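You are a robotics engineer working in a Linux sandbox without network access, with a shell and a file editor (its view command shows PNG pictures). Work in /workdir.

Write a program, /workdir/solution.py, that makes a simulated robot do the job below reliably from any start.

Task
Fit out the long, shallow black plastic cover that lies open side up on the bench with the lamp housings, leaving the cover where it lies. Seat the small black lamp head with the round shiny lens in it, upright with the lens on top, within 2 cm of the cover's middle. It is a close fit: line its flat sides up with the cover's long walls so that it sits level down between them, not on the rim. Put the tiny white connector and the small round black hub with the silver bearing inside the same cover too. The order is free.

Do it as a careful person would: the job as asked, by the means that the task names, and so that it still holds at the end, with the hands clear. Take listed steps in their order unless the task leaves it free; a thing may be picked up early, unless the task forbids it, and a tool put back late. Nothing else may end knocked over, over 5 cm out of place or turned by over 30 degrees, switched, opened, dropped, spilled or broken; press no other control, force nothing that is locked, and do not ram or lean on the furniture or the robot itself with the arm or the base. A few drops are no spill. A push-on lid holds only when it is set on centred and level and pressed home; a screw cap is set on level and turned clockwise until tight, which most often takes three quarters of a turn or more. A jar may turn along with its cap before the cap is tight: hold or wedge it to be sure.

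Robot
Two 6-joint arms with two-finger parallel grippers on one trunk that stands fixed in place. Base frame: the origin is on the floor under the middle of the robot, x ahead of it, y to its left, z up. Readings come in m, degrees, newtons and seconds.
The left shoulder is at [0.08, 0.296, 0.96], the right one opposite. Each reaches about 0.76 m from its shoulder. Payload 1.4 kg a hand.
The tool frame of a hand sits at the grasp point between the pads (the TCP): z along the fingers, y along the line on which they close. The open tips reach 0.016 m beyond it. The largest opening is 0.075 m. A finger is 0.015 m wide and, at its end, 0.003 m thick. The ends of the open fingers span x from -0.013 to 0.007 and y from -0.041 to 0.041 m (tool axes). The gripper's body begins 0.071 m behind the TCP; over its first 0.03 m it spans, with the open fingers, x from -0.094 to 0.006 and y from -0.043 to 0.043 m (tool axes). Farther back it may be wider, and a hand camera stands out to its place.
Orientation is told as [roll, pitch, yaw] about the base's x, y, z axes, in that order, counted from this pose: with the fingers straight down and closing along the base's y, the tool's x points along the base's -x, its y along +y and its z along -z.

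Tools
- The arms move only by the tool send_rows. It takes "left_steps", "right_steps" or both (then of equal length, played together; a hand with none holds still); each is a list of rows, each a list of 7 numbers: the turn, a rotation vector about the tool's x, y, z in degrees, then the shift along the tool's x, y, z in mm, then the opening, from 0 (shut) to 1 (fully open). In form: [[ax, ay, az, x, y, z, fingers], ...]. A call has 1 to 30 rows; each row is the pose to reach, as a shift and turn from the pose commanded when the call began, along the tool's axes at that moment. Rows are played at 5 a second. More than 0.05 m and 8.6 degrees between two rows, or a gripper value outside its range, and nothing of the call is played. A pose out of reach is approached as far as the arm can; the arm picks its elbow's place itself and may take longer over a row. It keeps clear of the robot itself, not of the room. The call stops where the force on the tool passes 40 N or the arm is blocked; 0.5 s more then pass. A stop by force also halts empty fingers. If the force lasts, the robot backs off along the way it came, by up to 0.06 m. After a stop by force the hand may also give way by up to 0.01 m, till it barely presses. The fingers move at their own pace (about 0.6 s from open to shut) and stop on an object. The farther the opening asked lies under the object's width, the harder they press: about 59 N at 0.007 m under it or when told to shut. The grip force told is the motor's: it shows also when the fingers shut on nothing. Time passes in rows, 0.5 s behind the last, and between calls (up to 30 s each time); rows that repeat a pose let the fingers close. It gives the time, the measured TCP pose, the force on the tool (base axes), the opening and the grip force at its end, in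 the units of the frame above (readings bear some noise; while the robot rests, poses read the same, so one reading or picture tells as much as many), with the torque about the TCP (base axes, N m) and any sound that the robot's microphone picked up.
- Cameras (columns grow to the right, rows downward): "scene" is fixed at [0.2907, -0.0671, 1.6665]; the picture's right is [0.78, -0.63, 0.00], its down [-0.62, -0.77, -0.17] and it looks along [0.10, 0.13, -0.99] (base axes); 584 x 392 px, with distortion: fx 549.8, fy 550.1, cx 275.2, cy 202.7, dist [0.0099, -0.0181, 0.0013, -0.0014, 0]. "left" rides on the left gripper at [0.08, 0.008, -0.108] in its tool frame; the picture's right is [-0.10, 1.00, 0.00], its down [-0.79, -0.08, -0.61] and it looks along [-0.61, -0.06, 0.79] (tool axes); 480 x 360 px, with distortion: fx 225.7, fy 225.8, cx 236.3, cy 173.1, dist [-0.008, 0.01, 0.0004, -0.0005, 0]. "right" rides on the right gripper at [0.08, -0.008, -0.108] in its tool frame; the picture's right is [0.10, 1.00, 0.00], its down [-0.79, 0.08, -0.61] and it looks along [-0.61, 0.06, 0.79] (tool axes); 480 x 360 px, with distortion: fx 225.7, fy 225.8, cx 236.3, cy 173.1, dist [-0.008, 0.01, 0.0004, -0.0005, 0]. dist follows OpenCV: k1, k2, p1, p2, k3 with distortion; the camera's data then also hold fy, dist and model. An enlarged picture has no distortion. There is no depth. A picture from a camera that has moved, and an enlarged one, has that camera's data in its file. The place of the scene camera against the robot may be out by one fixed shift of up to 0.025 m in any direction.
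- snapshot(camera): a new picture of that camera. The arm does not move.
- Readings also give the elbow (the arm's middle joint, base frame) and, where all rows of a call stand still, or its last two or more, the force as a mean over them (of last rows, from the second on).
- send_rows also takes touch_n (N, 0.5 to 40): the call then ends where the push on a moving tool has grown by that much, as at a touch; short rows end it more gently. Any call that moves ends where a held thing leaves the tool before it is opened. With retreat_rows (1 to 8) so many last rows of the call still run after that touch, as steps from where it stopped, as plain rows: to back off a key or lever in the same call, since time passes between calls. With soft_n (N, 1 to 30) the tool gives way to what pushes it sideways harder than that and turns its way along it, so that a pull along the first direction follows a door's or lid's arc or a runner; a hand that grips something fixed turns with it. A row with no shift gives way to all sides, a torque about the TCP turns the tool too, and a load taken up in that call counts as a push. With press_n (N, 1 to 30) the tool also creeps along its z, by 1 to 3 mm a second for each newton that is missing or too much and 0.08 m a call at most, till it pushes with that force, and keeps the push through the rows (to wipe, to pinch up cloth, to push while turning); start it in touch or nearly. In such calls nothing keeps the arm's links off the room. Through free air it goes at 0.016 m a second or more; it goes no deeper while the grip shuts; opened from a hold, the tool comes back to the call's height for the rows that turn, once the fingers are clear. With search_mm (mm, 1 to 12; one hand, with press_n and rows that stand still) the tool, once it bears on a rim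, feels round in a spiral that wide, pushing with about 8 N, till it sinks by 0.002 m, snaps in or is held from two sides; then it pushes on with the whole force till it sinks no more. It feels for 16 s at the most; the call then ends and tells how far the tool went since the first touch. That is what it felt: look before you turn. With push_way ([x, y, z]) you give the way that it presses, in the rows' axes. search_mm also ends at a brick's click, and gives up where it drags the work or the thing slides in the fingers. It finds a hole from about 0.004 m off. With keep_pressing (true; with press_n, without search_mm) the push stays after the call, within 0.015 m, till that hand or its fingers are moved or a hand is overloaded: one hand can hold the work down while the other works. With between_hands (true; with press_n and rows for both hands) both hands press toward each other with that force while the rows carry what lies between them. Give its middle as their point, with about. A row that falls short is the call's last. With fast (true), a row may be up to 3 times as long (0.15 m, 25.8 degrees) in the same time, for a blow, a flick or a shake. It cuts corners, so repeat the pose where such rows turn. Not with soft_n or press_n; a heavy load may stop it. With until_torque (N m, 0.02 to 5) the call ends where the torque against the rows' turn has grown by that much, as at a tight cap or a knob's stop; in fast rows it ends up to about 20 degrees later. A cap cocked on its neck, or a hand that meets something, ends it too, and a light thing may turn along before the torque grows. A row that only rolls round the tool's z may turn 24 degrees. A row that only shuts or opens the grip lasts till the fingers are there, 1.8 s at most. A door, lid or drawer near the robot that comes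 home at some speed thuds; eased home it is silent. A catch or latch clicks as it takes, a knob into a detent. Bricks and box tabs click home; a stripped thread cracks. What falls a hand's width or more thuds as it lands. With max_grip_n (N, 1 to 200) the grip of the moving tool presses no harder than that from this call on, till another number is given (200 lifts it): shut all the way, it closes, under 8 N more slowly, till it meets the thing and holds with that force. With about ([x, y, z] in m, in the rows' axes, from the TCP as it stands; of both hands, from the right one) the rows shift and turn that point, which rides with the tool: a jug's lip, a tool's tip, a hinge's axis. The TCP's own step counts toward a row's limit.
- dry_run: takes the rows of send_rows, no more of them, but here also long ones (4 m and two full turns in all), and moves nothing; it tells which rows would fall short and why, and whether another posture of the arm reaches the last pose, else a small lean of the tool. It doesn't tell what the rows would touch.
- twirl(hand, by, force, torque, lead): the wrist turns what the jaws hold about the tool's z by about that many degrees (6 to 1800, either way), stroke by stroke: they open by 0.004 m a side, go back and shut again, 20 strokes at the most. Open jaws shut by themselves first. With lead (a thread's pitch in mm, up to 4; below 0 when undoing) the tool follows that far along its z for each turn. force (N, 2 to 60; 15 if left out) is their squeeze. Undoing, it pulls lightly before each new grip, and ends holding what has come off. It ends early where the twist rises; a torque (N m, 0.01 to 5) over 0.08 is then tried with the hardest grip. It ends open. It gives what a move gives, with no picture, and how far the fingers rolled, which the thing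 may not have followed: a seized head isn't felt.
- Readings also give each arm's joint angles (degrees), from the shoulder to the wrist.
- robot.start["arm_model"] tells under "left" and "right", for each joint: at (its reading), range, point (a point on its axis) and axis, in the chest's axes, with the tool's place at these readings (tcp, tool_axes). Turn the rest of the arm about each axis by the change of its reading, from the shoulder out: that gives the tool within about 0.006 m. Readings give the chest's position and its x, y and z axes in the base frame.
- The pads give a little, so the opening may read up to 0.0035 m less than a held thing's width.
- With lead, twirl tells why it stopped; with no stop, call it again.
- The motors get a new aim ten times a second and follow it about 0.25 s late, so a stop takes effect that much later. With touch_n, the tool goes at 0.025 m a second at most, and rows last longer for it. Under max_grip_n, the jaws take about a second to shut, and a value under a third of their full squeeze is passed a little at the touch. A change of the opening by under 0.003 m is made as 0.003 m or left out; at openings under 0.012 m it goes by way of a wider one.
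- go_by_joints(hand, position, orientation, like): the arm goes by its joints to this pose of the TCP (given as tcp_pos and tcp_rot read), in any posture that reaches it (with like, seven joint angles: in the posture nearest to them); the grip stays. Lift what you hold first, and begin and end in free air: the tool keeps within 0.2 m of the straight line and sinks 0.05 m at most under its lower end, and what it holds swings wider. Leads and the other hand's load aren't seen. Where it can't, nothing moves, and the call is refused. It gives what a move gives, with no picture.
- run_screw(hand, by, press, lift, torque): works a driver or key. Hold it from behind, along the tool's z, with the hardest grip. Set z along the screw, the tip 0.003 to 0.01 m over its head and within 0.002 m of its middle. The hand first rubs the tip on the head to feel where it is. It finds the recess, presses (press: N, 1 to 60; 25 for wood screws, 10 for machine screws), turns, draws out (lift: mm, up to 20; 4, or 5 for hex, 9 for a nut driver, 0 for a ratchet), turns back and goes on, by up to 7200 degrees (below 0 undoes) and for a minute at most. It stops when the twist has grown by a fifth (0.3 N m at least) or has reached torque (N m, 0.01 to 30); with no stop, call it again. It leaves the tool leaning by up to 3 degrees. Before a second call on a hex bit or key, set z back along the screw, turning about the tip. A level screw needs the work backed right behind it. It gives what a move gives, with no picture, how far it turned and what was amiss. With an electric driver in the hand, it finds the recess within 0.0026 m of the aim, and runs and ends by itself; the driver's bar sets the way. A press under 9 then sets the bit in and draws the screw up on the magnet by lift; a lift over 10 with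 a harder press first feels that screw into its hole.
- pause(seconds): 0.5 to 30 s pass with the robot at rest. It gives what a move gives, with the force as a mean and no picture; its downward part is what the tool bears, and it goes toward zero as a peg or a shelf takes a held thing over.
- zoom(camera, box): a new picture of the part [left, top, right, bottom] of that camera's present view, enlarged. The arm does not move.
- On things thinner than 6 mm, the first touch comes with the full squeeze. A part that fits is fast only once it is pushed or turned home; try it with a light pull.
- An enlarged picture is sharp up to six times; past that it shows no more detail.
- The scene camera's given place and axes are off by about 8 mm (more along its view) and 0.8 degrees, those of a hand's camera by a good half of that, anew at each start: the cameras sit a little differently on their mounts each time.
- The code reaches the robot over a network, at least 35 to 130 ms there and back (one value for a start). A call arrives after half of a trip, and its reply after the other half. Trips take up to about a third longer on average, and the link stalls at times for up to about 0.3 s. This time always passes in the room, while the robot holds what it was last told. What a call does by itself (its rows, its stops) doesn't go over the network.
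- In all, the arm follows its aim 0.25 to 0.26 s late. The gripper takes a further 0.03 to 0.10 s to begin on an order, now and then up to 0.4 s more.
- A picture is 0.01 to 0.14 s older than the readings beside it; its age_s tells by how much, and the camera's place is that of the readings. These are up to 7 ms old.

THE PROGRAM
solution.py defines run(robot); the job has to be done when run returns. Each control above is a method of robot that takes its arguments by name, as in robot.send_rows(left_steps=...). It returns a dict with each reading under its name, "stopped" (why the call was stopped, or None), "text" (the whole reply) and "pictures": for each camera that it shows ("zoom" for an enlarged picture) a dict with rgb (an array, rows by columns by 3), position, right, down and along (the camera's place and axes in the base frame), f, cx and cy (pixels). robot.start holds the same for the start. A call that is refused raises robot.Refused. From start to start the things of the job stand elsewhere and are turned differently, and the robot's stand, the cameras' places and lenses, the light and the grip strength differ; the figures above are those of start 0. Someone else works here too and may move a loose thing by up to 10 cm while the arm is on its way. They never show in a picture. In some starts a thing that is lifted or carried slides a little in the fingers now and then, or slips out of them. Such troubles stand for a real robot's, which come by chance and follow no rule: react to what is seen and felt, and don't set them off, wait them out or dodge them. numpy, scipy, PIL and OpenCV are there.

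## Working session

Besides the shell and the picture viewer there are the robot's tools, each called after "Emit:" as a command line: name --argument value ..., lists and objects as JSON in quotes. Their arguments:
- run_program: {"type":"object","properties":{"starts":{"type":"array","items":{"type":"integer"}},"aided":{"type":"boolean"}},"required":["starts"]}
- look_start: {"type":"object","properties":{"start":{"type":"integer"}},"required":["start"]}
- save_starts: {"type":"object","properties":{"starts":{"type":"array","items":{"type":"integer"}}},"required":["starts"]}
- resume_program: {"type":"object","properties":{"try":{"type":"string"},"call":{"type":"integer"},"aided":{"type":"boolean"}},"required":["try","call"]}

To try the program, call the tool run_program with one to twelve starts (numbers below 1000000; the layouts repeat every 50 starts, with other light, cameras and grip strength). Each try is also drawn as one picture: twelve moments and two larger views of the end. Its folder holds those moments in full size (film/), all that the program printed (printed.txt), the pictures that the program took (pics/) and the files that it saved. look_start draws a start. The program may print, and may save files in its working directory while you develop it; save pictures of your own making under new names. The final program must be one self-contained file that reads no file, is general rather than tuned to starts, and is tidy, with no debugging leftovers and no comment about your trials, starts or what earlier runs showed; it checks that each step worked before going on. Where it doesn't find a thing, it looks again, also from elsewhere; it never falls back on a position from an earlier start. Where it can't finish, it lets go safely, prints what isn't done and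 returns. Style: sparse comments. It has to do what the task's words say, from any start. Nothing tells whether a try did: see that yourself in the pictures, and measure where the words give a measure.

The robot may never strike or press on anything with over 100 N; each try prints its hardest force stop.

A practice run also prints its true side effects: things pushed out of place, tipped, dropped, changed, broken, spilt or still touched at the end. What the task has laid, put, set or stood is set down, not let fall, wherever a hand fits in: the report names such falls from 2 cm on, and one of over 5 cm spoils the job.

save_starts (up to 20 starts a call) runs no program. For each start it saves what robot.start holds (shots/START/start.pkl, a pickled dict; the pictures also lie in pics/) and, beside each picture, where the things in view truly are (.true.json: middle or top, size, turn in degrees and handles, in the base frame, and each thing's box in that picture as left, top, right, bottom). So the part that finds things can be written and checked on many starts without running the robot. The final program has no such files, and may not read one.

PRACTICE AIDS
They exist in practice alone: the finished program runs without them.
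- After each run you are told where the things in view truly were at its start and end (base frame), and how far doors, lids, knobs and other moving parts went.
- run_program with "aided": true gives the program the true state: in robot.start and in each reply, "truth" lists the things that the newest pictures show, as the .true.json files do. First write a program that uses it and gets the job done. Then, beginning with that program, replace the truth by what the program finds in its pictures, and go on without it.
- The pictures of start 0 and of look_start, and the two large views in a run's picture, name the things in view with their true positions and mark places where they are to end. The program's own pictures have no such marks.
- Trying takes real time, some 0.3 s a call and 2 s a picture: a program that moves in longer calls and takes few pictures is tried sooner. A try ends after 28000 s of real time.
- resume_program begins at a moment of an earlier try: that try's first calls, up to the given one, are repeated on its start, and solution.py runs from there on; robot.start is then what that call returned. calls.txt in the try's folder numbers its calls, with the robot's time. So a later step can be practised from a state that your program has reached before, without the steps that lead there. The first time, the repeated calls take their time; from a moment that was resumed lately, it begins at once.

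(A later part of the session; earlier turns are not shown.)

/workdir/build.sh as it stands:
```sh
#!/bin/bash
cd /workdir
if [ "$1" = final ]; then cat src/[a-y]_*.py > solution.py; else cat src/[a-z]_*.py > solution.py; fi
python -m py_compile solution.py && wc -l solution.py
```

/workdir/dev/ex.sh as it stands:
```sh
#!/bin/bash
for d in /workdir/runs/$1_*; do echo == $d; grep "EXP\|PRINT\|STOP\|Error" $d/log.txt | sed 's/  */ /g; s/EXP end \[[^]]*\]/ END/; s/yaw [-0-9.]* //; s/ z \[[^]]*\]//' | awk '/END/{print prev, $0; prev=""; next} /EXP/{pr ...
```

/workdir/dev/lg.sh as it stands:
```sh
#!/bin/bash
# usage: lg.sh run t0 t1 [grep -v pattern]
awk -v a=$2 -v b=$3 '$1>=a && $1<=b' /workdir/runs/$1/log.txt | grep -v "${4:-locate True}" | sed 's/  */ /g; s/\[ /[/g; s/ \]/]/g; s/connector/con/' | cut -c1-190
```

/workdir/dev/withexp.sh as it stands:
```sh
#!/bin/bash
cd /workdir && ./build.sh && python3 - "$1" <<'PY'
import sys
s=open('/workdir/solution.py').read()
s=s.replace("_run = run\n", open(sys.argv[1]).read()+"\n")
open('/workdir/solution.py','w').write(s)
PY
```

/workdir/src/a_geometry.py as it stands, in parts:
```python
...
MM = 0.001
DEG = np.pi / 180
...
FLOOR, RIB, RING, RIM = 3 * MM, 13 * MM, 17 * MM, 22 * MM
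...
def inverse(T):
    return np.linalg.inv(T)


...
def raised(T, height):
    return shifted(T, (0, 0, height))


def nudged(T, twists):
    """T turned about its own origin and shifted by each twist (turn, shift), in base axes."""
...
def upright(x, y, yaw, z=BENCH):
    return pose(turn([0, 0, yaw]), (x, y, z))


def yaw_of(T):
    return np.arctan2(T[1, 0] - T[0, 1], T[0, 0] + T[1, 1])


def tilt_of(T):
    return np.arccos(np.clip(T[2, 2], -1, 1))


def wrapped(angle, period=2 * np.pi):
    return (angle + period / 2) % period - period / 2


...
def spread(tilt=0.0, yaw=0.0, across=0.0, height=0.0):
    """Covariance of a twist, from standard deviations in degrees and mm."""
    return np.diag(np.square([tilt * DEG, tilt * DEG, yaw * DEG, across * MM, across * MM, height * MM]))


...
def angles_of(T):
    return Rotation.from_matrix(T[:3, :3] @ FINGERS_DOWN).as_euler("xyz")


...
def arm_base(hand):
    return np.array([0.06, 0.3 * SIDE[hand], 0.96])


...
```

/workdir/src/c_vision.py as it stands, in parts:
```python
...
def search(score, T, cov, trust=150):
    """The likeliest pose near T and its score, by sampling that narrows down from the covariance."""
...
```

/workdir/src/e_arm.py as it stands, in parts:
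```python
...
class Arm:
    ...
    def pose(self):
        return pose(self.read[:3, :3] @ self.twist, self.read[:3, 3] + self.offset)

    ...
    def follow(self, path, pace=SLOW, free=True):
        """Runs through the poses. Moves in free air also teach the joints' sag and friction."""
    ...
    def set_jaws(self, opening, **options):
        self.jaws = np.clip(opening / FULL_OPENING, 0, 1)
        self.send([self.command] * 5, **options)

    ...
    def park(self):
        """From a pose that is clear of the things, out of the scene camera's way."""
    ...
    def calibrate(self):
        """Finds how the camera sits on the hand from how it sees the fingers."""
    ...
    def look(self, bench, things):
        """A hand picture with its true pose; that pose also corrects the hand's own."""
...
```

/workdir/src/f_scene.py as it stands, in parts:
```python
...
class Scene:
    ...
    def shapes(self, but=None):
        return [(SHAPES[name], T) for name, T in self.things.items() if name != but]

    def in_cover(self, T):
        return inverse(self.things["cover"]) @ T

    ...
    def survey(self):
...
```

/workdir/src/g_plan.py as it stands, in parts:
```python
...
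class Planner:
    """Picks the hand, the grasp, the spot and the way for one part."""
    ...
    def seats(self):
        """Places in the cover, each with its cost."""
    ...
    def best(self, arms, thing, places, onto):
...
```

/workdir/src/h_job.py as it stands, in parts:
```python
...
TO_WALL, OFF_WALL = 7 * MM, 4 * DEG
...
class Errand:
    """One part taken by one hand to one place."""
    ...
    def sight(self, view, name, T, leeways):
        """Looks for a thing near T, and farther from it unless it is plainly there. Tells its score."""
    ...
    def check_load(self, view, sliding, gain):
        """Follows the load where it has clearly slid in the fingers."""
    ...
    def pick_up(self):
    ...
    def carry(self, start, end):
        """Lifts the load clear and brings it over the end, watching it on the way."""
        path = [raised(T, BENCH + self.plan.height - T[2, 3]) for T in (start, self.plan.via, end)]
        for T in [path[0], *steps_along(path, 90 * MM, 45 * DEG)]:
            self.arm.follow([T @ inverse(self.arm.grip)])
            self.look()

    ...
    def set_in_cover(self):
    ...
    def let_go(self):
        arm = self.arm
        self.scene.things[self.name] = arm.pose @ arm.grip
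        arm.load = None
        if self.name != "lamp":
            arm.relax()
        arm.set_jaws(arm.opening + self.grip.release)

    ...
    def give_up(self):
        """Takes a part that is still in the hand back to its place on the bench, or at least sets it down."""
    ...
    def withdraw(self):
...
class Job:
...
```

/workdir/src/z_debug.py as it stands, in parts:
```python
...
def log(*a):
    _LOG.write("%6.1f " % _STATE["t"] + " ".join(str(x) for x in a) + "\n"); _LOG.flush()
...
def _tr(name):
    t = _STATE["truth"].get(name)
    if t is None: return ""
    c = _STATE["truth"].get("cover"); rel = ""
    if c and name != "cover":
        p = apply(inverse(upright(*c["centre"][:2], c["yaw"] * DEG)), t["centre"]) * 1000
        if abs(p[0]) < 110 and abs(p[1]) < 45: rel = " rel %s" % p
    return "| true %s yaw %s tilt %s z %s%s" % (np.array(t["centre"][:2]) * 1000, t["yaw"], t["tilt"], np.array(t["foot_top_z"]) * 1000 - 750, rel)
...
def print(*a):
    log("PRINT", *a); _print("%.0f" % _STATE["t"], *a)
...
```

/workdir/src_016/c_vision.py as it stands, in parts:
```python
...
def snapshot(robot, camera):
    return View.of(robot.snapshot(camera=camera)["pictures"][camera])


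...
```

```bash
cd /workdir && dev/ex.sh 025
```

```text
== /workdir/runs/025_start10
 44.7 PRINT the lamp is not where it was
  54.0  END r[ 0. 0. -112.6] tilt 0 cover [535. -64.
 79.4 PRINT the left hand does not get to its place
  88.2  END r[ 0. 0. -109.3] tilt 0 cover [535. -64.
 152.7 EXP 0 5 16 8 held t2 y3.1 | open t6 y5.2 | above t6 y5.2 | down 6.6/1.0 t6 y5.2 | shut 59.0 t6 y6.1 | open t8 y6.2 | up t7 y6.1 | wide t8 y7.2  162.7  END r[ -0.6 -9.2 -90.3] tilt 8 rel [ 6.1 7.2 41. ] cover [535. -64.
 222.7 EXP 0 5 13 20 held t2 y2.8 | open t7 y6. | above t13 y7.9 | down 14.7/7.9 t17 y7.9 | shut 62.5 t12 y5.8 | open t16 y3.6 | up t1 y-4.4 | wide t1 y-4.4  232.6  END r[ 9.1 0. -0.6] tilt 1 rel [ 9.5 -4.4 41. ] cover [531. -64.
 303.3 EXP 0 5 19 20 held t8 y-1.3 | open t6 y-4.4 | above t11 y-6.3 | down -2.5/7.2 t14 y-8.3 | shut 58.7 t4 y-5.2 | open t7 y-6.3 | up t9 y-6.3 | wide t9 y-6.3  313.5  END r[ 0.1 -9.3 89.4] tilt 9 rel [ 9.2 -6.3 40. ] cover [532. -64.
 378.2 EXP 0 3 16 20 held t2 y1.3 | open t5 y4.3 | above t13 y7.4 | down 11.5/6.7 t16 y7.1 | shut 63.0 t13 y6. | open t10 y6. | up t4 y3.8 | wide t11 y6.1  388.3  END r[ 11.2 -0.5 178.9] tilt 11 rel [ 7.1 7.1 40. ] cover [532. -63.
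== /workdir/runs/025_start32
 104.6 EXP 4 7 16 20 held t5 y0.4 | open t3 y-2.7 | above t10 y-6.8 | down 7.3/3.4 t8 y-4.9 | shut 58.0 t4 y-5.1 | open t6 y-5.1 | up t6 y-5.1 | wide t6 y-5.1  114.7  END r[ 3.9 -0.5 0.5] tilt 6 rel [12.1 -5.1 41. ] cover [657. -50.
 175.3 EXP 0 5 16 20 held t1 y-2.2 | open t6 y-5.1 | above t6 y-5.1 | down 1.0/5.7 t6 y-5.1 | shut 58.2 t3 y-5.1 | relaxed t3 y-5.3 | open t12 y-7. | up t10 y-7. | wide t11 y-7.  185.3  END r[10.5 -2.5 -1.1] tilt 11 rel [ 7.5 -7. 40. ] cover [658. -52.
 243.6 EXP 0 5 16 8 held t1 y2.9 | open t6 y5.8 | above t6 y5.8 | down 0.0/5.2 t6 y5.8 | shut 59.4 t5 y5.8 | open t7 y5.8 | up t7 y5.8 | wide t7 y5.8  253.7  END r[-7. -3. 0.6] tilt 7 rel [ 5.6 5.8 41. ] cover [658. -52.
 321.3 EXP 0 5 13 20 held t1 y3.4 | open t5 y6.3 | above t6 y6.3 | down -2.9/7.4 t6 y6.3 | shut 58.5 t3 y5.5 | open t7 y6.3 | up t8 y6.3 | wide t8 y6.3  331.5  END r[-8.6 -0.3 -1. ] tilt 8 rel [ 7.8 6.3 40. ] cover [657. -52.
 424.2 EXP 0 5 19 20 held t1 y2.5 | open t7 y5.5 | above t7 y5.5 | down 0.1/8.2 t7 y5.5 | shut 58.2 t3 y4.5 | open t5 y4.7 | up t5 y4.7 | wide t5 y4.7  434.3  END r[-5.9 -3.1 -0.2] tilt 5 rel [ 6.2 4.7 41. ] cover [657. -49.
 507.1 EXP 0 3 16 20 held t0 y-1.3 | open t6 y-4.4 | above t6 y-4.4 | down 0.4/6.1 t6 y-4.4 | shut 58.5 t3 y-4.9 | open t7 y-5.9 | up t7 y-5.9 | wide t7 y-5.9  517.3  END r[ 5.8 -3.4 1.2] tilt 7 rel [ 7.9 -5.9 41. ] cover [658. -49.
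== /workdir/runs/025_start34
 101.5 EXP 4 7 16 20 held t6 y2.1 | open t6 y5.7 | above t6 y5.7 | down -4.4/6.8 t6 y5.7 | shut 58.9 t3 y5.7 | open t6 y6.4 | up t7 y6.4 | wide t7 y6.4  111.4  END r[-7.5 -0. 0.8] tilt 7 rel [ 7.8 6.4 41. ] cover [ 467. -111.
 171.0 EXP 0 5 16 20 held t2 y4.2 | open t8 y7.1 | above t8 y7.1 | down 0.3/6.2 t8 y7.1 | shut 58.9 t4 y5.7 | relaxed t4 y6.4 | open t6 y5.7 | up t6 y5.7 | wide t6 y5.7  180.9  END r[-4.2 -0.1 -0.1] tilt 6 rel [ 8.5 5.7 41. ] cover [ 466. -112.
 233.0 EXP 0 5 16 8 held t3 y4.1 | open t12 y6.9 | above t14 y7.6 | down -0.3/6.3 t14 y7.6 | shut 59.4 t5 y5.7 | open t9 y7.1 | up t11 y7.1 | wide t11 y7.1  242.9  END r[-10.2 0.1 1.4] tilt 11 rel [ 9.9 7.1 40. ] cover [ 465. -112.
 301.8 EXP 0 5 13 20 held t2 y3.5 | open t4 y4.9 | above t4 y4.9 | down -1.4/6.0 t4 y4.9 | shut 58.6 t2 y4.8 | open t3 y4.8 | up t3 y4.8 | wide t3 y4.8  311.9  END r[-3. -0. 1.3] tilt 3 rel [ 6.4 4.8 41. ] cover [ 466. -112.
 373.1 EXP 0 5 19 20 held t2 y3.4 | open t7 y5.5 | above t7 y5.5 | down -3.0/6.4 t6 y5.5 | shut 58.6 t1 y4.1 | open t6 y5.5 | up t6 y5.5 | wide t6 y5.5  383.0  END r[-2.7 -0.3 -0.2] tilt 6 rel [10. 5.5 41. ] cover [ 467. -110.
 446.4 EXP 0 3 16 20 held t1 y4.1 | open t4 y5.5 | above t4 y5.5 | down 1.3/5.8 t4 y5.5 | shut 58.3 t2 y5.5 | open t7 y6.2 | up t7 y6.2 | wide t7 y6.2  456.6  END r[-5. -0.4 0.6] tilt 7 rel [ 7.9 6.2 41. ] cover [ 468. -110.
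== /workdir/runs/025_start6
 95.7 EXP 4 7 16 20 held t5 y-1. | open t2 y-4.5 | above t2 y-4.5 | down 0.8/5.6 t2 y-4.5 | shut 58.5 t1 y-4.5 | open t5 y-5.1 | up t5 y-5.1 | wide t5 y-5.1  105.7  END r[ -5.1 0.2 179.9] tilt 5 rel [ 3.3 -5.1 41. ] cover [469. -36.
 163.8 EXP 0 5 16 20 held t2 y-2.4 | open t6 y-5.2 | above t6 y-5.2 | down -0.2/5.8 t6 y-5.2 | shut 58.5 t4 y-5.9 | relaxed t3 y-5.9 | open t6 y-5.9 | up t6 y-5.9 | wide t6 y-5.9  173.7  END r[ -4.8 0.1 179.9] tilt 6 rel [ 3.9 -5.9 41. ] cover [468. -36.
 232.0 EXP 0 5 16 8 held t1 y-3.1 | open t6 y-5.9 | above t6 y-5.9 | down -0.6/5.5 t6 y-5.9 | shut 59.6 t6 y-5.9 | open t6 y-5.9 | up t6 y-5.9 | wide t6 y-5.9  241.9  END r[ -5.4 0.1 -179.6] tilt 6 rel [ 5.4 -5.9 41. ] cover [468. -35.
 300.6 EXP 0 5 13 20 held t1 y-3.1 | open t2 y-4.5 | above t2 y-4.5 | down 0.5/5.6 t2 y-4.5 | shut 58.5 t1 y-4.5 | open t2 y-4.5 | up t2 y-4.5 | wide t2 y-4.5  310.8  END r[ -2. 0.5 -179.4] tilt 2 rel [ 5.4 -4.5 41. ] cover [467. -34.
 373.0 EXP 0 5 19 20 held t1 y-2.4 | open t7 y-5.9 | above t7 y-6.6 | down 0.4/6.3 t7 y-6.6 | shut 58.3 t3 y-4.5 | open t5 y-5.2 | up t5 y-5.2 | wide t5 y-5.2  382.9  END r[ -4.3 -0.3 -180. ] tilt 5 rel [ 4.7 -5.2 41. ] cover [466. -33.
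 437.5 PRINT the right hand does not get to its place
  448.3  END r[ 12.7 -9.5 177.3] tilt 20 rel [ 4.7 8.3 40. ] cover [466. -34.
```

```bash
cd /workdir && cat > /tmp/exp.py <<'EOF'

def _run(robot):
    global OFF_WALL, TO_WALL
    import re
    job = Job(robot)
    for arm in job.arms:
        arm.park(); arm.calibrate()
    scene = job.scene
    scene.survey()
    variants = [(4, 7), (4, 10), (7, 7), (7, 10), (2, 10)] * 4
    k = 0
    for _ in range(5):
        planner = Planner(scene, "lamp")
        planner.seats = lambda: [(0, scene.things["cover"] @ upright(6 * MM, 0, 0, RIB))]
        self = Errand(scene, planner.best(job.arms, scene.things["lamp"], planner.seats(), "cover"))
        arm = self.arm
        try:
            self.pick_up()
            self.carry(self.origin, scene.things["cover"] @ self.plan.spot)
            while k < len(variants):
                pre, wall = variants[k]; k += 1
                OFF_WALL = pre * DEG; TO_WALL = wall * MM
                far = (k // 5) % 2
                near = np.sign(scene.in_cover(pose(position=arm_base(arm.hand)))[1, 3])
                scene.overhang = lambda s: float(far and s == near)
                seq = []
                def rec(tag):
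                    robot.snapshot(camera=arm.hand)
                    t = _tr("lamp"); seq.append("%s t%s y%s" % (tag, re.search(r"tilt (\d+)", t).group(1), re.search(r"rel \[(.*)\]", t).group(1).split()[1]))
                self.set_in_cover(); rec("held")
                held = scene.in_cover(arm.pose @ arm.grip)
                self.let_go(); rec("open")
                side = -near if far else near
                T = scene.in_cover(scene.things["lamp"])
                T = scene.things["cover"] @ nudged(upright(T[0, 3], side * 3 * MM, yaw_of(T), RIB), (-side * 6 * DEG, 0, 0, 0, 0, 0))
                scene.things["lamp"] = T
                sc = self.sight(arm.look(scene.bench, scene.shapes()), "lamp", T, [spread(tilt=5, yaw=2, across=1.5, height=1)])
                T = scene.things.pop("lamp")
                log("EXP", pre, wall, "far" if far else "near", " | ".join(seq), "seen %.1f (%.2f)" % (tilt_of(T) / DEG, sc), "yaw %.1f" % (wrapped(yaw_of(held), np.pi / 2) / DEG), "along" if abs(np.cos(angles_of(scene.in_cover(arm.pose))[2])) > .7 else "across", _tr("cover").split("tilt")[0][7:])
                if k == len(variants):
                    scene.things["lamp"] = T
                    break
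                arm.set_jaws(0, max_grip_n=self.grip.force)
                arm.load, arm.grip = "lamp", pose(self.plan.hold[:3, :3].T, (inverse(arm.pose) @ T)[:3, 3] * (1, 0, 1))
                self.check_load(arm.look(scene.bench, scene.shapes()), spread(across=2.5, height=3), gain=0.04)
                self.surveyed["cover"] = scene.things["cover"]
                arm.follow([raised(arm.pose, 15 * MM)])
        except Setback as e:
            print(e); self.give_up()
        self.withdraw(); scene.survey()
        if k >= len(variants): break
EOF
dev/withexp.sh /tmp/exp.py
```

```text
1679 solution.py
```

Emit:
run_program --starts '[12,6,36,32]' --aided true

```text
start 12: the program ran to its end; ended at 665 s after 913 calls; force stops 0; side effects: none; picture: runs/026_start12/film.png
truly, at the start (base frame, m): lamp head middle [0.505, 0.209, 0.778], turned 52.0 degrees; black yoke cover middle [0.454, -0.074, 0.761], turned -55.0 degrees; dropped connector middle [0.361, 0.126, 0.753], turned 81.0 degrees; red-dot spindle hub middle [0.525, 0.09, 0.761], turned 103.0 degrees; red-dot hub bearing middle [0.525, 0.09, 0.775], slid to 0.0 (shut 0.0, open 0.007); insulating tape middle [0.346, 0.219, 0.759], turned 45.0 degrees; black lamp housing middle [0.594, 0.6, 0.845], turned 55.0 degrees
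truly, at the end (base frame, m): lamp head middle [0.51, 0.219, 0.778], turned -56.0 degrees; black yoke cover middle [0.449, -0.08, 0.761], turned -56.0 degrees; dropped connector middle [0.361, 0.126, 0.753], turned 81.0 degrees; red-dot spindle hub middle [0.525, 0.09, 0.761], turned 103.0 degrees; insulating tape middle [0.346, 0.219, 0.759], turned 45.0 degrees
truly, parts that move: red-dot hub bearing slides from 0 (shut) to 7 (open) mm: 0 at the start, 0 to 0 on the way, 0 at the end
130 the lamp does not go down into its place
242 the lamp does not go down into its place
423 the lamp does not go down into its place
539 the left arm stopped: stopped in row 2 (left hand): the held thing left the tool; the commanded pose is now the measured one
540 the lamp is not in the hand
634 the lamp does not go down into its place

start 6: the program ran to its end; ended at 747 s after 952 calls; force stops 0; side effects: none; picture: runs/026_start6/film.png
truly, at the start (base frame, m): lamp head middle [0.376, 0.021, 0.778], turned -39.0 degrees; black yoke cover middle [0.471, -0.038, 0.761], turned -133.0 degrees; dropped connector middle [0.411, 0.07, 0.753], turned -179.0 degrees; red-dot spindle hub middle [0.61, 0.105, 0.761], turned 8.0 degrees; insulating tape middle [0.382, 0.184, 0.759], turned 45.0 degrees; red-dot hub bearing middle [0.61, 0.105, 0.775], slid to 0.0 (shut 0.0, open 0.007); black lamp housing middle [0.713, 0.167, 0.845], turned 31.0 degrees
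truly, at the end (base frame, m): lamp head middle [0.456, -0.026, 0.79], turned 52.0 degrees; black yoke cover middle [0.453, -0.016, 0.761], turned -128.0 degrees; dropped connector middle [0.411, 0.07, 0.753], turned -179.0 degrees; red-dot spindle hub middle [0.61, 0.105, 0.761], turned 8.0 degrees; black lamp housing middle [0.63, 0.564, 0.845], turned 55.0 degrees; insulating tape middle [0.382, 0.184, 0.759], turned 45.0 degrees
truly, parts that move: red-dot hub bearing slides from 0 (shut) to 7 (open) mm: 0 at the start, 0 to 0 on the way, 0 at the end
47 the lamp is not where it was
171 the lamp does not go down into its place
457 the lamp does not go down into its place
613 the lamp does not go down into its place

start 36: the program ran to its end; ended at 772 s after 1046 calls; force stops 0; side effects: none; picture: runs/026_start36/film.png
truly, at the start (base frame, m): lamp head middle [0.313, 0.025, 0.778], turned 46.0 degrees; black yoke cover middle [0.431, -0.048, 0.761], turned -130.0 degrees; dropped connector middle [0.265, 0.093, 0.753], turned -60.0 degrees; red-dot spindle hub middle [0.484, 0.266, 0.761], turned -34.0 degrees; insulating tape middle [0.311, 0.184, 0.759], turned 45.0 degrees; red-dot hub bearing middle [0.484, 0.266, 0.775], slid to 0.0 (shut 0.0, open 0.007); black lamp housing middle [0.642, 0.167, 0.845], turned 31.0 degrees; black lamp housing middle [0.559, 0.564, 0.845], turned 55.0 degrees
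truly, at the end (base frame, m): lamp head middle [0.388, 0.07, 0.778], turned 52.0 degrees; black yoke cover middle [0.446, -0.051, 0.761], turned -129.0 degrees; dropped connector middle [0.265, 0.093, 0.753], turned -60.0 degrees; red-dot spindle hub middle [0.484, 0.266, 0.761], turned -34.0 degrees; black lamp housing middle [0.559, 0.564, 0.845], turned 55.0 degrees; red-dot hub bearing middle [0.484, 0.266, 0.775], slid to 0.0 (shut 0.0, open 0.007); insulating tape middle [0.311, 0.184, 0.759], turned 45.0 degrees
truly, parts that move: red-dot hub bearing slides from 0 (shut) to 7 (open) mm: 0 at the start, 0 to 0 on the way, 0 at the end
48 the lamp is not where it was
171 the lamp does not go down into its place
270 the right hand does not get to its place
464 the lamp does not go down into its place
730 the right hand does not get to its place
753 the right hand does not get to its place

start 32: the program ran to its end; ended at 622 s after 791 calls; force stops 0; side effects: none; picture: runs/026_start32/film.png
truly, at the start (base frame, m): lamp head middle [0.518, 0.089, 0.778], turned -53.0 degrees; black yoke cover middle [0.658, -0.05, 0.761], turned 13.0 degrees; dropped connector middle [0.489, -0.072, 0.753], turned 48.0 degrees; red-dot spindle hub middle [0.561, 0.208, 0.761], turned 139.0 degrees; insulating tape middle [0.417, 0.148, 0.759], turned 45.0 degrees; red-dot hub bearing middle [0.561, 0.208, 0.775], slid to 0.0 (shut 0.0, open 0.007); black lamp housing middle [0.748, 0.131, 0.845], turned 31.0 degrees
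truly, at the end (base frame, m): lamp head middle [0.585, 0.039, 0.778], turned -76.0 degrees; black yoke cover middle [0.66, -0.05, 0.761], turned 11.0 degrees; dropped connector middle [0.489, -0.072, 0.753], turned 48.0 degrees; red-dot spindle hub middle [0.561, 0.208, 0.761], turned 139.0 degrees; black lamp housing middle [0.665, 0.529, 0.845], turned 55.0 degrees
truly, parts that move: red-dot hub bearing slides from 0 (shut) to 7 (open) mm: 0 at the start, 0 to 0 on the way, 0 at the end
189 the lamp does not go down into its place
326 the lamp does not go down into its place
446 the lamp is not in the hand
550 the lamp does not go down into its place
610 the lamp is not in the hand
```

```bash
cd /workdir && for d in runs/026_*; do echo == $d; grep "EXP\|PRINT\|STOP\|Error" $d/log.txt | sed 's/  */ /g' | cut -c1-150; done
```

```text
== runs/026_start12
 83.4 EXP 4 7 near held t6 y-1.2 | open t11 y-6.5 seen 11.6 (0.68) yaw -0.2 along [453. -74.] yaw -55.0 
 130.1 PRINT the lamp does not go down into its place
 206.7 EXP 7 7 near held t7 y0.9 | open t7 y-5.7 seen 7.6 (0.72) yaw -0.5 along [452. -76.] yaw -55.0 
 242.2 PRINT the lamp does not go down into its place
 320.3 EXP 2 10 far held t2 y3.7 | open t3 y5.1 seen 3.9 (0.71) yaw 0.5 along [455. -75.] yaw -55.0 
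 343.1 EXP 4 7 far held t6 y3. | open t5 y1.6 seen 2.2 (0.75) yaw -0.4 along [457. -74.] yaw -54.0 
 362.9 EXP 4 10 far held t3 y2.8 | open t4 y3.4 seen 2.3 (0.76) yaw -0.7 along [457. -74.] yaw -54.0 
 381.2 EXP 7 7 far held t4 y1.1 | open t8 y6.1 seen 8.4 (0.75) yaw 0.6 along [457. -74.] yaw -55.0 
 422.6 PRINT the lamp does not go down into its place
 499.4 EXP 2 10 near held t2 y-3.7 | open t9 y-6.7 seen 11.0 (0.63) yaw -1.4 along [455. -76.] yaw -55.0 
 516.2 EXP 4 7 near held t4 y-2.2 | open t11 y-6.4 seen 11.9 (0.70) yaw -2.2 along [454. -77.] yaw -56.0 
 533.2 EXP 4 10 near held t1 y-3.9 | open t2 y-3.9 seen 4.8 (0.67) yaw -1.3 along [453. -78.] yaw -56.0 
 539.3 STOPPED stopped in row 2 (left hand): the held thing left the tool; the commanded pose is now the measured one
 539.3 PRINT the left arm stopped: stopped in row 2 (left hand): the held thing left the tool; the commanded pose is now the measured one
 540.3 PRINT the lamp is not in the hand
 595.4 EXP 7 10 near held t5 y-1.4 | open t6 y-5.6 seen 5.6 (0.77) yaw -0.2 along [448. -78.] yaw -56.0 
 633.8 PRINT the lamp does not go down into its place
== runs/026_start32
 88.4 EXP 4 7 near held t5 y-1.8 | open t6 y-5.9 seen 6.7 (0.75) yaw -0.3 along [658. -51.] yaw 13.0 
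 109.1 EXP 4 10 near held t3 y-4.3 | open t7 y-6.3 seen 7.1 (0.75) yaw -1.6 along [659. -52.] yaw 12.0 
 150.7 EXP 7 7 near held t5 y-3. | open t11 y-6.1 seen 11.2 (0.75) yaw -2.6 along [659. -52.] yaw 12.0 
 188.7 PRINT the lamp does not go down into its place
 265.0 EXP 2 10 far held t3 y3.2 | open t6 y5.2 seen 6.1 (0.76) yaw -0.1 along [659. -50.] yaw 12.0 
 283.0 EXP 4 7 far held t2 y4.5 | open t5 y5.5 seen 5.7 (0.75) yaw 1.0 along [658. -47.] yaw 13.0 
 325.7 PRINT the lamp does not go down into its place
 408.9 EXP 7 7 far held t8 y-0.3 | open t4 y4.8 seen 3.8 (0.73) yaw 1.0 along [658. -46.] yaw 13.0 
 440.3 EXP 7 10 far held t5 y4.2 | open t11 y6.9 seen 9.0 (0.65) yaw 2.5 along [659. -46.] yaw 13.0 
 446.1 PRINT the lamp is not in the hand
 503.8 EXP 2 10 near held t3 y-2.2 | open t9 y-7.3 seen 8.6 (0.80) yaw -1.4 along [660. -48.] yaw 12.0 
 550.5 PRINT the lamp does not go down into its place
 610.3 STOPPED stopped in row 5 (right hand): the held thing left the tool; the commanded pose is now the measured one
 610.3 PRINT the lamp is not in the hand
== runs/026_start36
 47.6 PRINT the lamp is not where it was
 107.1 EXP 4 7 near held t6 y-1.8 | open t4 y-4.7 seen 4.6 (0.83) yaw -1.1 along [431. -47.] yaw -131.0 
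 125.4 EXP 4 10 near held t1 y-4.1 | open t2 y-4.7 seen 3.2 (0.83) yaw 1.2 along [430. -47.] yaw -131.0 
 170.7 PRINT the lamp does not go down into its place
 236.2 EXP 7 10 near held t9 y-0.4 | open t3 y-5.4 seen 3.4 (0.77) yaw 0.6 along [429. -43.] yaw -130.0 
 254.8 EXP 2 10 far held t13 y8.3 | open t15 y3.3 seen 3.0 (0.64) yaw 0.1 along [429. -43.] yaw -130.0 
 270.4 PRINT the right hand does not get to its place
 345.7 EXP 4 10 far held t6 y1.2 | open t4 y4.8 seen 4.6 (0.74) yaw -1.2 along [435. -48.] yaw -131.0 
 397.8 EXP 7 7 far held t3 y0.5 | open t5 y4.7 seen 3.0 (0.72) yaw 0.4 along [435. -46.] yaw -129.0 
 418.5 EXP 7 10 far held t1 y4.6 | open t3 y5.2 seen 4.2 (0.73) yaw -0.7 along [435. -46.] yaw -129.0 
 464.5 PRINT the lamp does not go down into its place
 548.3 EXP 4 7 near held t5 y-1.1 | open t4 y-5.4 seen 4.8 (0.79) yaw 0.3 along [436. -45.] yaw -129.0 
 600.4 EXP 4 10 near held t1 y-1.4 | open t11 y-6.4 seen 11.1 (0.76) yaw 1.2 along [436. -44.] yaw -129.0 
 634.5 EXP 7 7 near held t4 y0.1 | open t7 y-4.7 seen 5.6 (0.72) yaw 1.1 along [435. -42.] yaw -129.0 
 669.4 EXP 7 10 near held t4 y-1.9 | open t7 y-6.3 seen 7.0 (0.77) yaw 1.5 along [435. -42.] yaw -129.0 
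 687.4 EXP 2 10 far held t8 y0.3 | open t13 y-5.5 seen 12.8 (0.78) yaw 1.3 along [436. -42.] yaw -129.0 
 711.9 EXP 4 7 far held t4 y2.8 | open t8 y4.2 seen 8.3 (0.76) yaw 2.5 along [443. -48.] yaw -130.0 
 729.8 PRINT the right hand does not get to its place
 753.0 PRINT the right hand does not get to its place
== runs/026_start6
 47.4 PRINT the lamp is not where it was
 104.3 EXP 4 7 near held t5 y-1.1 | open t5 y-5.4 seen 4.7 (0.82) yaw 1.2 along [470. -37.] yaw -132.0 
 124.4 EXP 4 10 near held t1 y-3. | open t2 y-4.4 seen 2.1 (0.82) yaw 1.0 along [469. -36.] yaw -133.0 
 171.1 PRINT the lamp does not go down into its place
 239.5 EXP 7 10 near held t8 y0.4 | open t4 y-4.6 seen 4.1 (0.76) yaw 1.1 along [464. -31.] yaw -131.0 
 259.7 EXP 2 10 far held t14 y8.1 | open t15 y4.5 seen 11.3 (0.70) yaw 0.6 along [463. -30.] yaw -131.0 
 285.3 EXP 4 7 far held t10 y6.2 | open t15 y2. seen 12.1 (0.72) yaw -1.2 along [464. -30.] yaw -131.0 
 307.7 EXP 4 10 far held t10 y11.9 | open t15 y7. seen 4.6 (0.62) yaw -1.1 along [464. -31.] yaw -131.0 
 326.7 EXP 7 7 far held t13 y5.6 | open t15 y1.4 seen 6.6 (0.65) yaw -0.9 along [465. -31.] yaw -131.0 
 347.8 EXP 7 10 far held t14 y7.3 | open t15 y2.3 seen 6.5 (0.69) yaw -1.4 along [465. -31.] yaw -131.0 
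 369.2 EXP 2 10 near held t1 y-3.7 | open t6 y-5.1 seen 7.1 (0.74) yaw 0.5 along [464. -30.] yaw -130.0 
 386.7 EXP 4 7 near held t3 y-4.2 | open t9 y-7. seen 8.9 (0.75) yaw 0.5 along [464. -29.] yaw -131.0 
 405.8 EXP 4 10 near held t3 y-4.3 | open t7 y-5.8 seen 12.9 (0.72) yaw 1.1 along [463. -28.] yaw -130.0 
 456.7 PRINT the lamp does not go down into its place
 533.3 EXP 7 10 near held t10 y-4.8 | open t15 y-2. seen 5.3 (0.66) yaw 0.7 along [464. -26.] yaw -130.0 
 552.9 EXP 2 10 far held t1 y4.4 | open t5 y5.8 seen 5.5 (0.76) yaw -1.0 along [464. -26.] yaw -130.0 
 570.4 EXP 4 7 far held t5 y4.4 | open t13 y8. seen 11.6 (0.72) yaw -0.7 along [465. -27.] yaw -130.0 
 613.1 PRINT the lamp does not go down into its place
 695.5 EXP 7 7 far held t9 y0.3 | open t14 y-2.7 seen 13.6 (0.75) yaw -0.8 along [467. -28.] yaw -130.0 
 715.3 EXP 7 10 far held t5 y2.3 | open t3 y5.1 seen 3.7 (0.76) yaw -0.7 along [468. -28.] yaw -130.0 
 735.1 EXP 2 10 near held t12 y1.5 | open t15 y4.3 seen 7.4 (0.67) yaw -1.1 along [453. -16.] yaw -128.0 
```

```bash
cd /workdir && dev/lg.sh 025_start10 0 80 | head -70
```

```text
 5.8 move #1 l [272.1 512.1 270.] r[0. -25. 45.] miss [1.8 -0.8 -4.1] [-0.3 -0.1 -0.4] open 75.0 F [-2.3, -2.4, -2.3]
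 8.6 jaws 0.0 0.0 41.6
 10.4 jaws 0.0375 0.038 0.1
 12.2 jaws 0.075 0.075 0.1
 12.2 calibrate left 0.7141961791221806 [74.9 11.2 -102.5]
 18.5 move #9 r [272.1 -512.1 270.] r[-0. -25. -45.] miss [-1.3 -3.9 -4.] [0.3 0.3 0.1] open 75.0 F [-2.5, 2.8, -2.3]
 21.2 jaws 0.0 0.0 37.0
 23.0 jaws 0.0375 0.038 0.0
 24.8 jaws 0.075 0.075 0.0
 24.8 calibrate right 0.8634402437702177 [77.9 -11.2 -109.1]
 24.8 mosaic #0
 24.8 find cover [0.79, 0.63, 0.25, 0.24, 0.23, 0.19, 0] [539.1 -66.7 -30.6] r[0. 0. 98.7] | true [535. -64.] yaw 98.0 tilt 0 z [0. 22.]
 24.8 fit #-1 cover 0.79 [539.3 -66.8 0.] r[0. 0. 98.8] moved [0.2 -0.1 0.] | true [535. -64.] yaw 98.0 tilt 0 z [0. 22.]
 24.8 find lamp [0.7, 0.7, 0.66, 0.32, 0.31, 0.3, 0.23] [455.1 72.9 0.] r[0. 0. 64.7] | true [451. 75.] yaw -25.0 tilt 0 z [0. 56.]
 24.8 find hub [0.76, 0.35, 0.32, 0] [483.3 166.6 0.] r[0. 0. 0.] | true [479. 168.] yaw 166.0 tilt 0 z [0. 22.]
 24.8 find con [0.66, 0.66, 0.61, 0.56, 0.56, 0.51, 0.48] [340.6 -73.1 0.] r[0. 0. 45.7] | true [338. -70.] yaw -131.0 tilt 14 z [-3. 7.]
 24.8 survey {'con': False, 'hub': False, 'lamp': False} rise 0.030601469447520735
 24.8 cover [539.3 -66.8 0.] r[0. 0. 98.8] [0. 0. 0.] r[0. 0. 0.] | true [535. -64.] yaw 98.0 tilt 0 z [0. 22.]
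 24.8 lamp [455.1 72.9 0.] r[0. 0. 64.7] [151. 61.8 0.] r[0. 0. -34.1] | true [451. 75.] yaw -25.0 tilt 0 z [0. 56.]
 24.8 hub [483.3 166.6 0.] r[0. 0. 0.] [239.2 19.6 0.] r[0. 0. -98.8] | true [479. 168.] yaw 166.0 tilt 0 z [0. 22.]
 24.8 con [340.6 -73.1 0.] r[0. 0. 45.7] [24.3 197.4 0.] r[0. 0. -53.1] | true [338. -70.] yaw -131.0 tilt 14 z [-3. 7.]
 24.8 option lamp cover left 2.0 [6. -0. 13.]
 38.1 move #27 l [319.9 150.2 270.] r[-0. -25. -30.] miss [-1.2 -1.5 2.1] [0.3 0.3 0.2] open 75.0 F [-1.6, 3.1, -2.4]
 39.7 jaws 0.075 0.075 0.0
 42.3 move #30 l [425.7 89.3 141.6] r[-0. -45. -25.3] miss [1.3 0.9 0.2] [0.3 0.7 0.3] open 75.0 F [0.0, 1.2, 2.4]
 42.3 fit #1 lamp 0.86 [454.6 73.3 0.3] r[-0.1 0. 64.6] moved [-0.5 0.4 0.3] | true [451. 75.] yaw -25.0 tilt 0 z [0. 56.]
 44.7 move #33 l [448.8 76.1 86.6] r[0. -45. -25.4] miss [-1.1 -0.1 -1.2] [0. 0.4 0.] open 75.0 F [-3.0, 2.5, 1.5]
 44.7 fit #2 lamp 0.32 [459. 71.8 0.8] r[-0.2 0. 65.6] moved [3.9 -1.1 0.8] | true [512. 98.] yaw -23.0 tilt 0 z [0. 56.]
 44.7 fit #3 lamp 0.44 [448.2 51.9 0.] r[0. 0. 63.7] moved [-6.9 -21. 0.] | true [512. 98.] yaw -23.0 tilt 0 z [0. 56.]
 44.7 PRINT the lamp is not where it was
 47.5 move #36 l [437.5 81.5 154.9] r[-0.2 -44.5 -25.3] miss [-0.3 0. 0.7] [-0.1 -0.4 -0.1] open 75.0 F [0.1, 0.4, -1.5]
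 53.3 move #37 l [272.1 512.1 270.] r[0. -25. 45.] miss [-2.3 -1.6 -0.4] [-0.3 -0.1 -0.1] open 75.0 F [-1.2, -2.3, -2.0]
 54.0 mosaic #4
 54.0 fit #-1 cover 0.80 [539.1 -66.7 0.] r[0. 0. 98.7] moved [-0.2 0.1 0.] | true [535. -64.] yaw 98.0 tilt 0 z [0. 22.]
 54.0 fit #-1 con 0.66 [340.5 -73.1 0.1] r[0. 0. 46.4] moved [-0.1 -0. 0.1] | true [338. -70.] yaw -131.0 tilt 14 z [-3. 7.]
 54.0 fit #-1 hub 0.77 [483.6 167. 0.] r[0. 0. 0.] moved [0.2 0.4 0.] | true [479. 168.] yaw 166.0 tilt 0 z [0. 22.]
 54.0 fit #-1 lamp 0.26 [452.1 68.3 0.] r[0. 0. 66.5] moved [-2.3 -5.2 0.] | true [512. 98.] yaw -23.0 tilt 0 z [0. 56.]
 54.0 find lamp [0.67, 0.66, 0.66, 0.33, 0.31, 0.29, 0.24] [514.6 95.3 0.] r[0. 0. -13.9] | true [512. 98.] yaw -23.0 tilt 0 z [0. 56.]
 54.0 survey {'con': False, 'hub': False, 'lamp': False} rise 0.030601469447520735
 54.0 cover [539.1 -66.7 0.] r[0. 0. 98.7] [0. 0. 0.] r[0. 0. 0.] | true [535. -64.] yaw 98.0 tilt 0 z [0. 22.]
 54.0 hub [483.6 167. 0.] r[0. 0. 0.] [239.4 19.8 0.] r[0. 0. -98.7] | true [479. 168.] yaw 166.0 tilt 0 z [0. 22.]
 54.0 con [340.5 -73.1 0.1] r[0. 0. 46.4] [23.6 197.3 0.1] r[0. 0. -52.3] | true [338. -70.] yaw -131.0 tilt 14 z [-3. 7.]
 54.0 lamp [514.6 95.3 0.] r[0. 0. -13.9] [163.9 -0.1 0.] r[0. 0. -112.6] | true [512. 98.] yaw -23.0 tilt 0 z [0. 56.]
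 54.0 EXP end [163.9 -0.1 0.] r[0. 0. -112.6] yaw -23.0 tilt 0 z [0. 56.] cover [535. -64.
 54.0 option lamp cover left 2.0 [6. -0. 13.]
 61.9 move #49 l [333.3 176.2 270.] r[0. -25. -24.4] miss [1.4 0.3 -0.1] [-0. -0.1 0.7] open 75.0 F [-3.6, 4.6, -4.5]
 63.5 jaws 0.075 0.075 0.0
 66.5 move #52 l [483.5 108.1 141.6] r[0. -45. -13.9] miss [-2.5 0.1 -0.8] [0. 0.3 0.3] open 75.0 F [-3.2, 1.4, 0.3]
 66.5 fit #5 lamp 0.70 [516.8 96.6 -0.2] r[0.1 -0. -21.2] moved [2.2 1.3 -0.2] | true [512. 98.] yaw -23.0 tilt 0 z [0. 56.]
 69.6 move #55 l [510.9 98.6 86.6] r[-0. -45. -21.2] miss [0. 1.6 -0.1] [-0.2 0.2 0.2] open 75.0 F [-5.2, 0.9, 0.3]
 69.6 fit #6 lamp 0.63 [517.2 96.9 -0.4] r[0.1 0.1 -16.4] moved [2.6 1.6 -0.4] | true [512. 98.] yaw -23.0 tilt 0 z [0. 56.]
 71.2 move #58 l [511.3 98.5 86.6] r[-0. -45. -16.4] miss [2.3 1.9 0.9] [-0.1 -0.2 0.1] open 75.0 F [-3.0, 2.7, 0.6]
 71.2 fit #7 lamp 0.65 [518.7 96.9 -0.6] r[0. 0.1 -11.8] moved [4.2 1.6 -0.6] | true [512. 98.] yaw -23.0 tilt 0 z [0. 56.]
 72.7 move #61 l [512.7 97.9 86.6] r[0. -45. -11.9] miss [1.5 0.8 -0.1] [-0. -0.5 -0.2] open 75.0 F [-3.1, 2.7, 2.0]
 72.7 fit #8 lamp 0.70 [514.8 97.8 -0.2] r[0.1 0.1 -22.] moved [0.2 2.5 -0.2] | true [512. 98.] yaw -23.0 tilt 0 z [0. 56.]
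 74.5 move #64 l [509.1 99.9 86.6] r[-0. -45. -22.] miss [1.3 -0.4 -0.1] [0.1 -0.3 0.1] open 75.0 F [3.3, -2.3, -1.3]
 74.5 fit #9 lamp 0.64 [517.3 97. -0.5] r[0.1 0.1 -16.5] moved [2.8 1.7 -0.5] | true [512. 98.] yaw -23.0 tilt 0 z [0. 56.]
 76.0 move #67 l [511.4 98.6 86.6] r[0. -45. -16.5] miss [1.7 0.5 2.3] [-0.1 -0.3 0.1] open 75.0 F [-2.0, 2.0, 1.6]
 76.0 fit #10 lamp 0.69 [519. 97. -0.7] r[-0. 0.2 -11.5] moved [4.4 1.7 -0.7] | true [512. 98.] yaw -23.0 tilt 0 z [0. 56.]
 77.6 move #70 l [513. 98.1 86.6] r[-0. -45. -11.5] miss [1.6 0.3 0.3] [-0.2 -0.1 -0.2] open 75.0 F [-3.6, 2.9, 0.3]
 77.6 fit #11 lamp 0.67 [516.6 97.6 0.1] r[0.1 -0. -19.7] moved [2. 2.3 0.1] | true [512. 98.] yaw -23.0 tilt 0 z [0. 56.]
 79.4 move #73 l [510.6 99.5 86.6] r[0. -45. -19.7] miss [0.7 -1.4 -0.2] [-0.2 -0.1 0.1] open 75.0 F [2.7, -2.5, -1.9]
 79.4 fit #12 lamp 0.62 [518.3 97.2 -0.5] r[-0.1 0.2 -11.5] moved [3.7 1.9 -0.5] | true [512. 98.] yaw -23.0 tilt 0 z [0. 56.]
 79.4 PRINT the left hand does not get to its place
```

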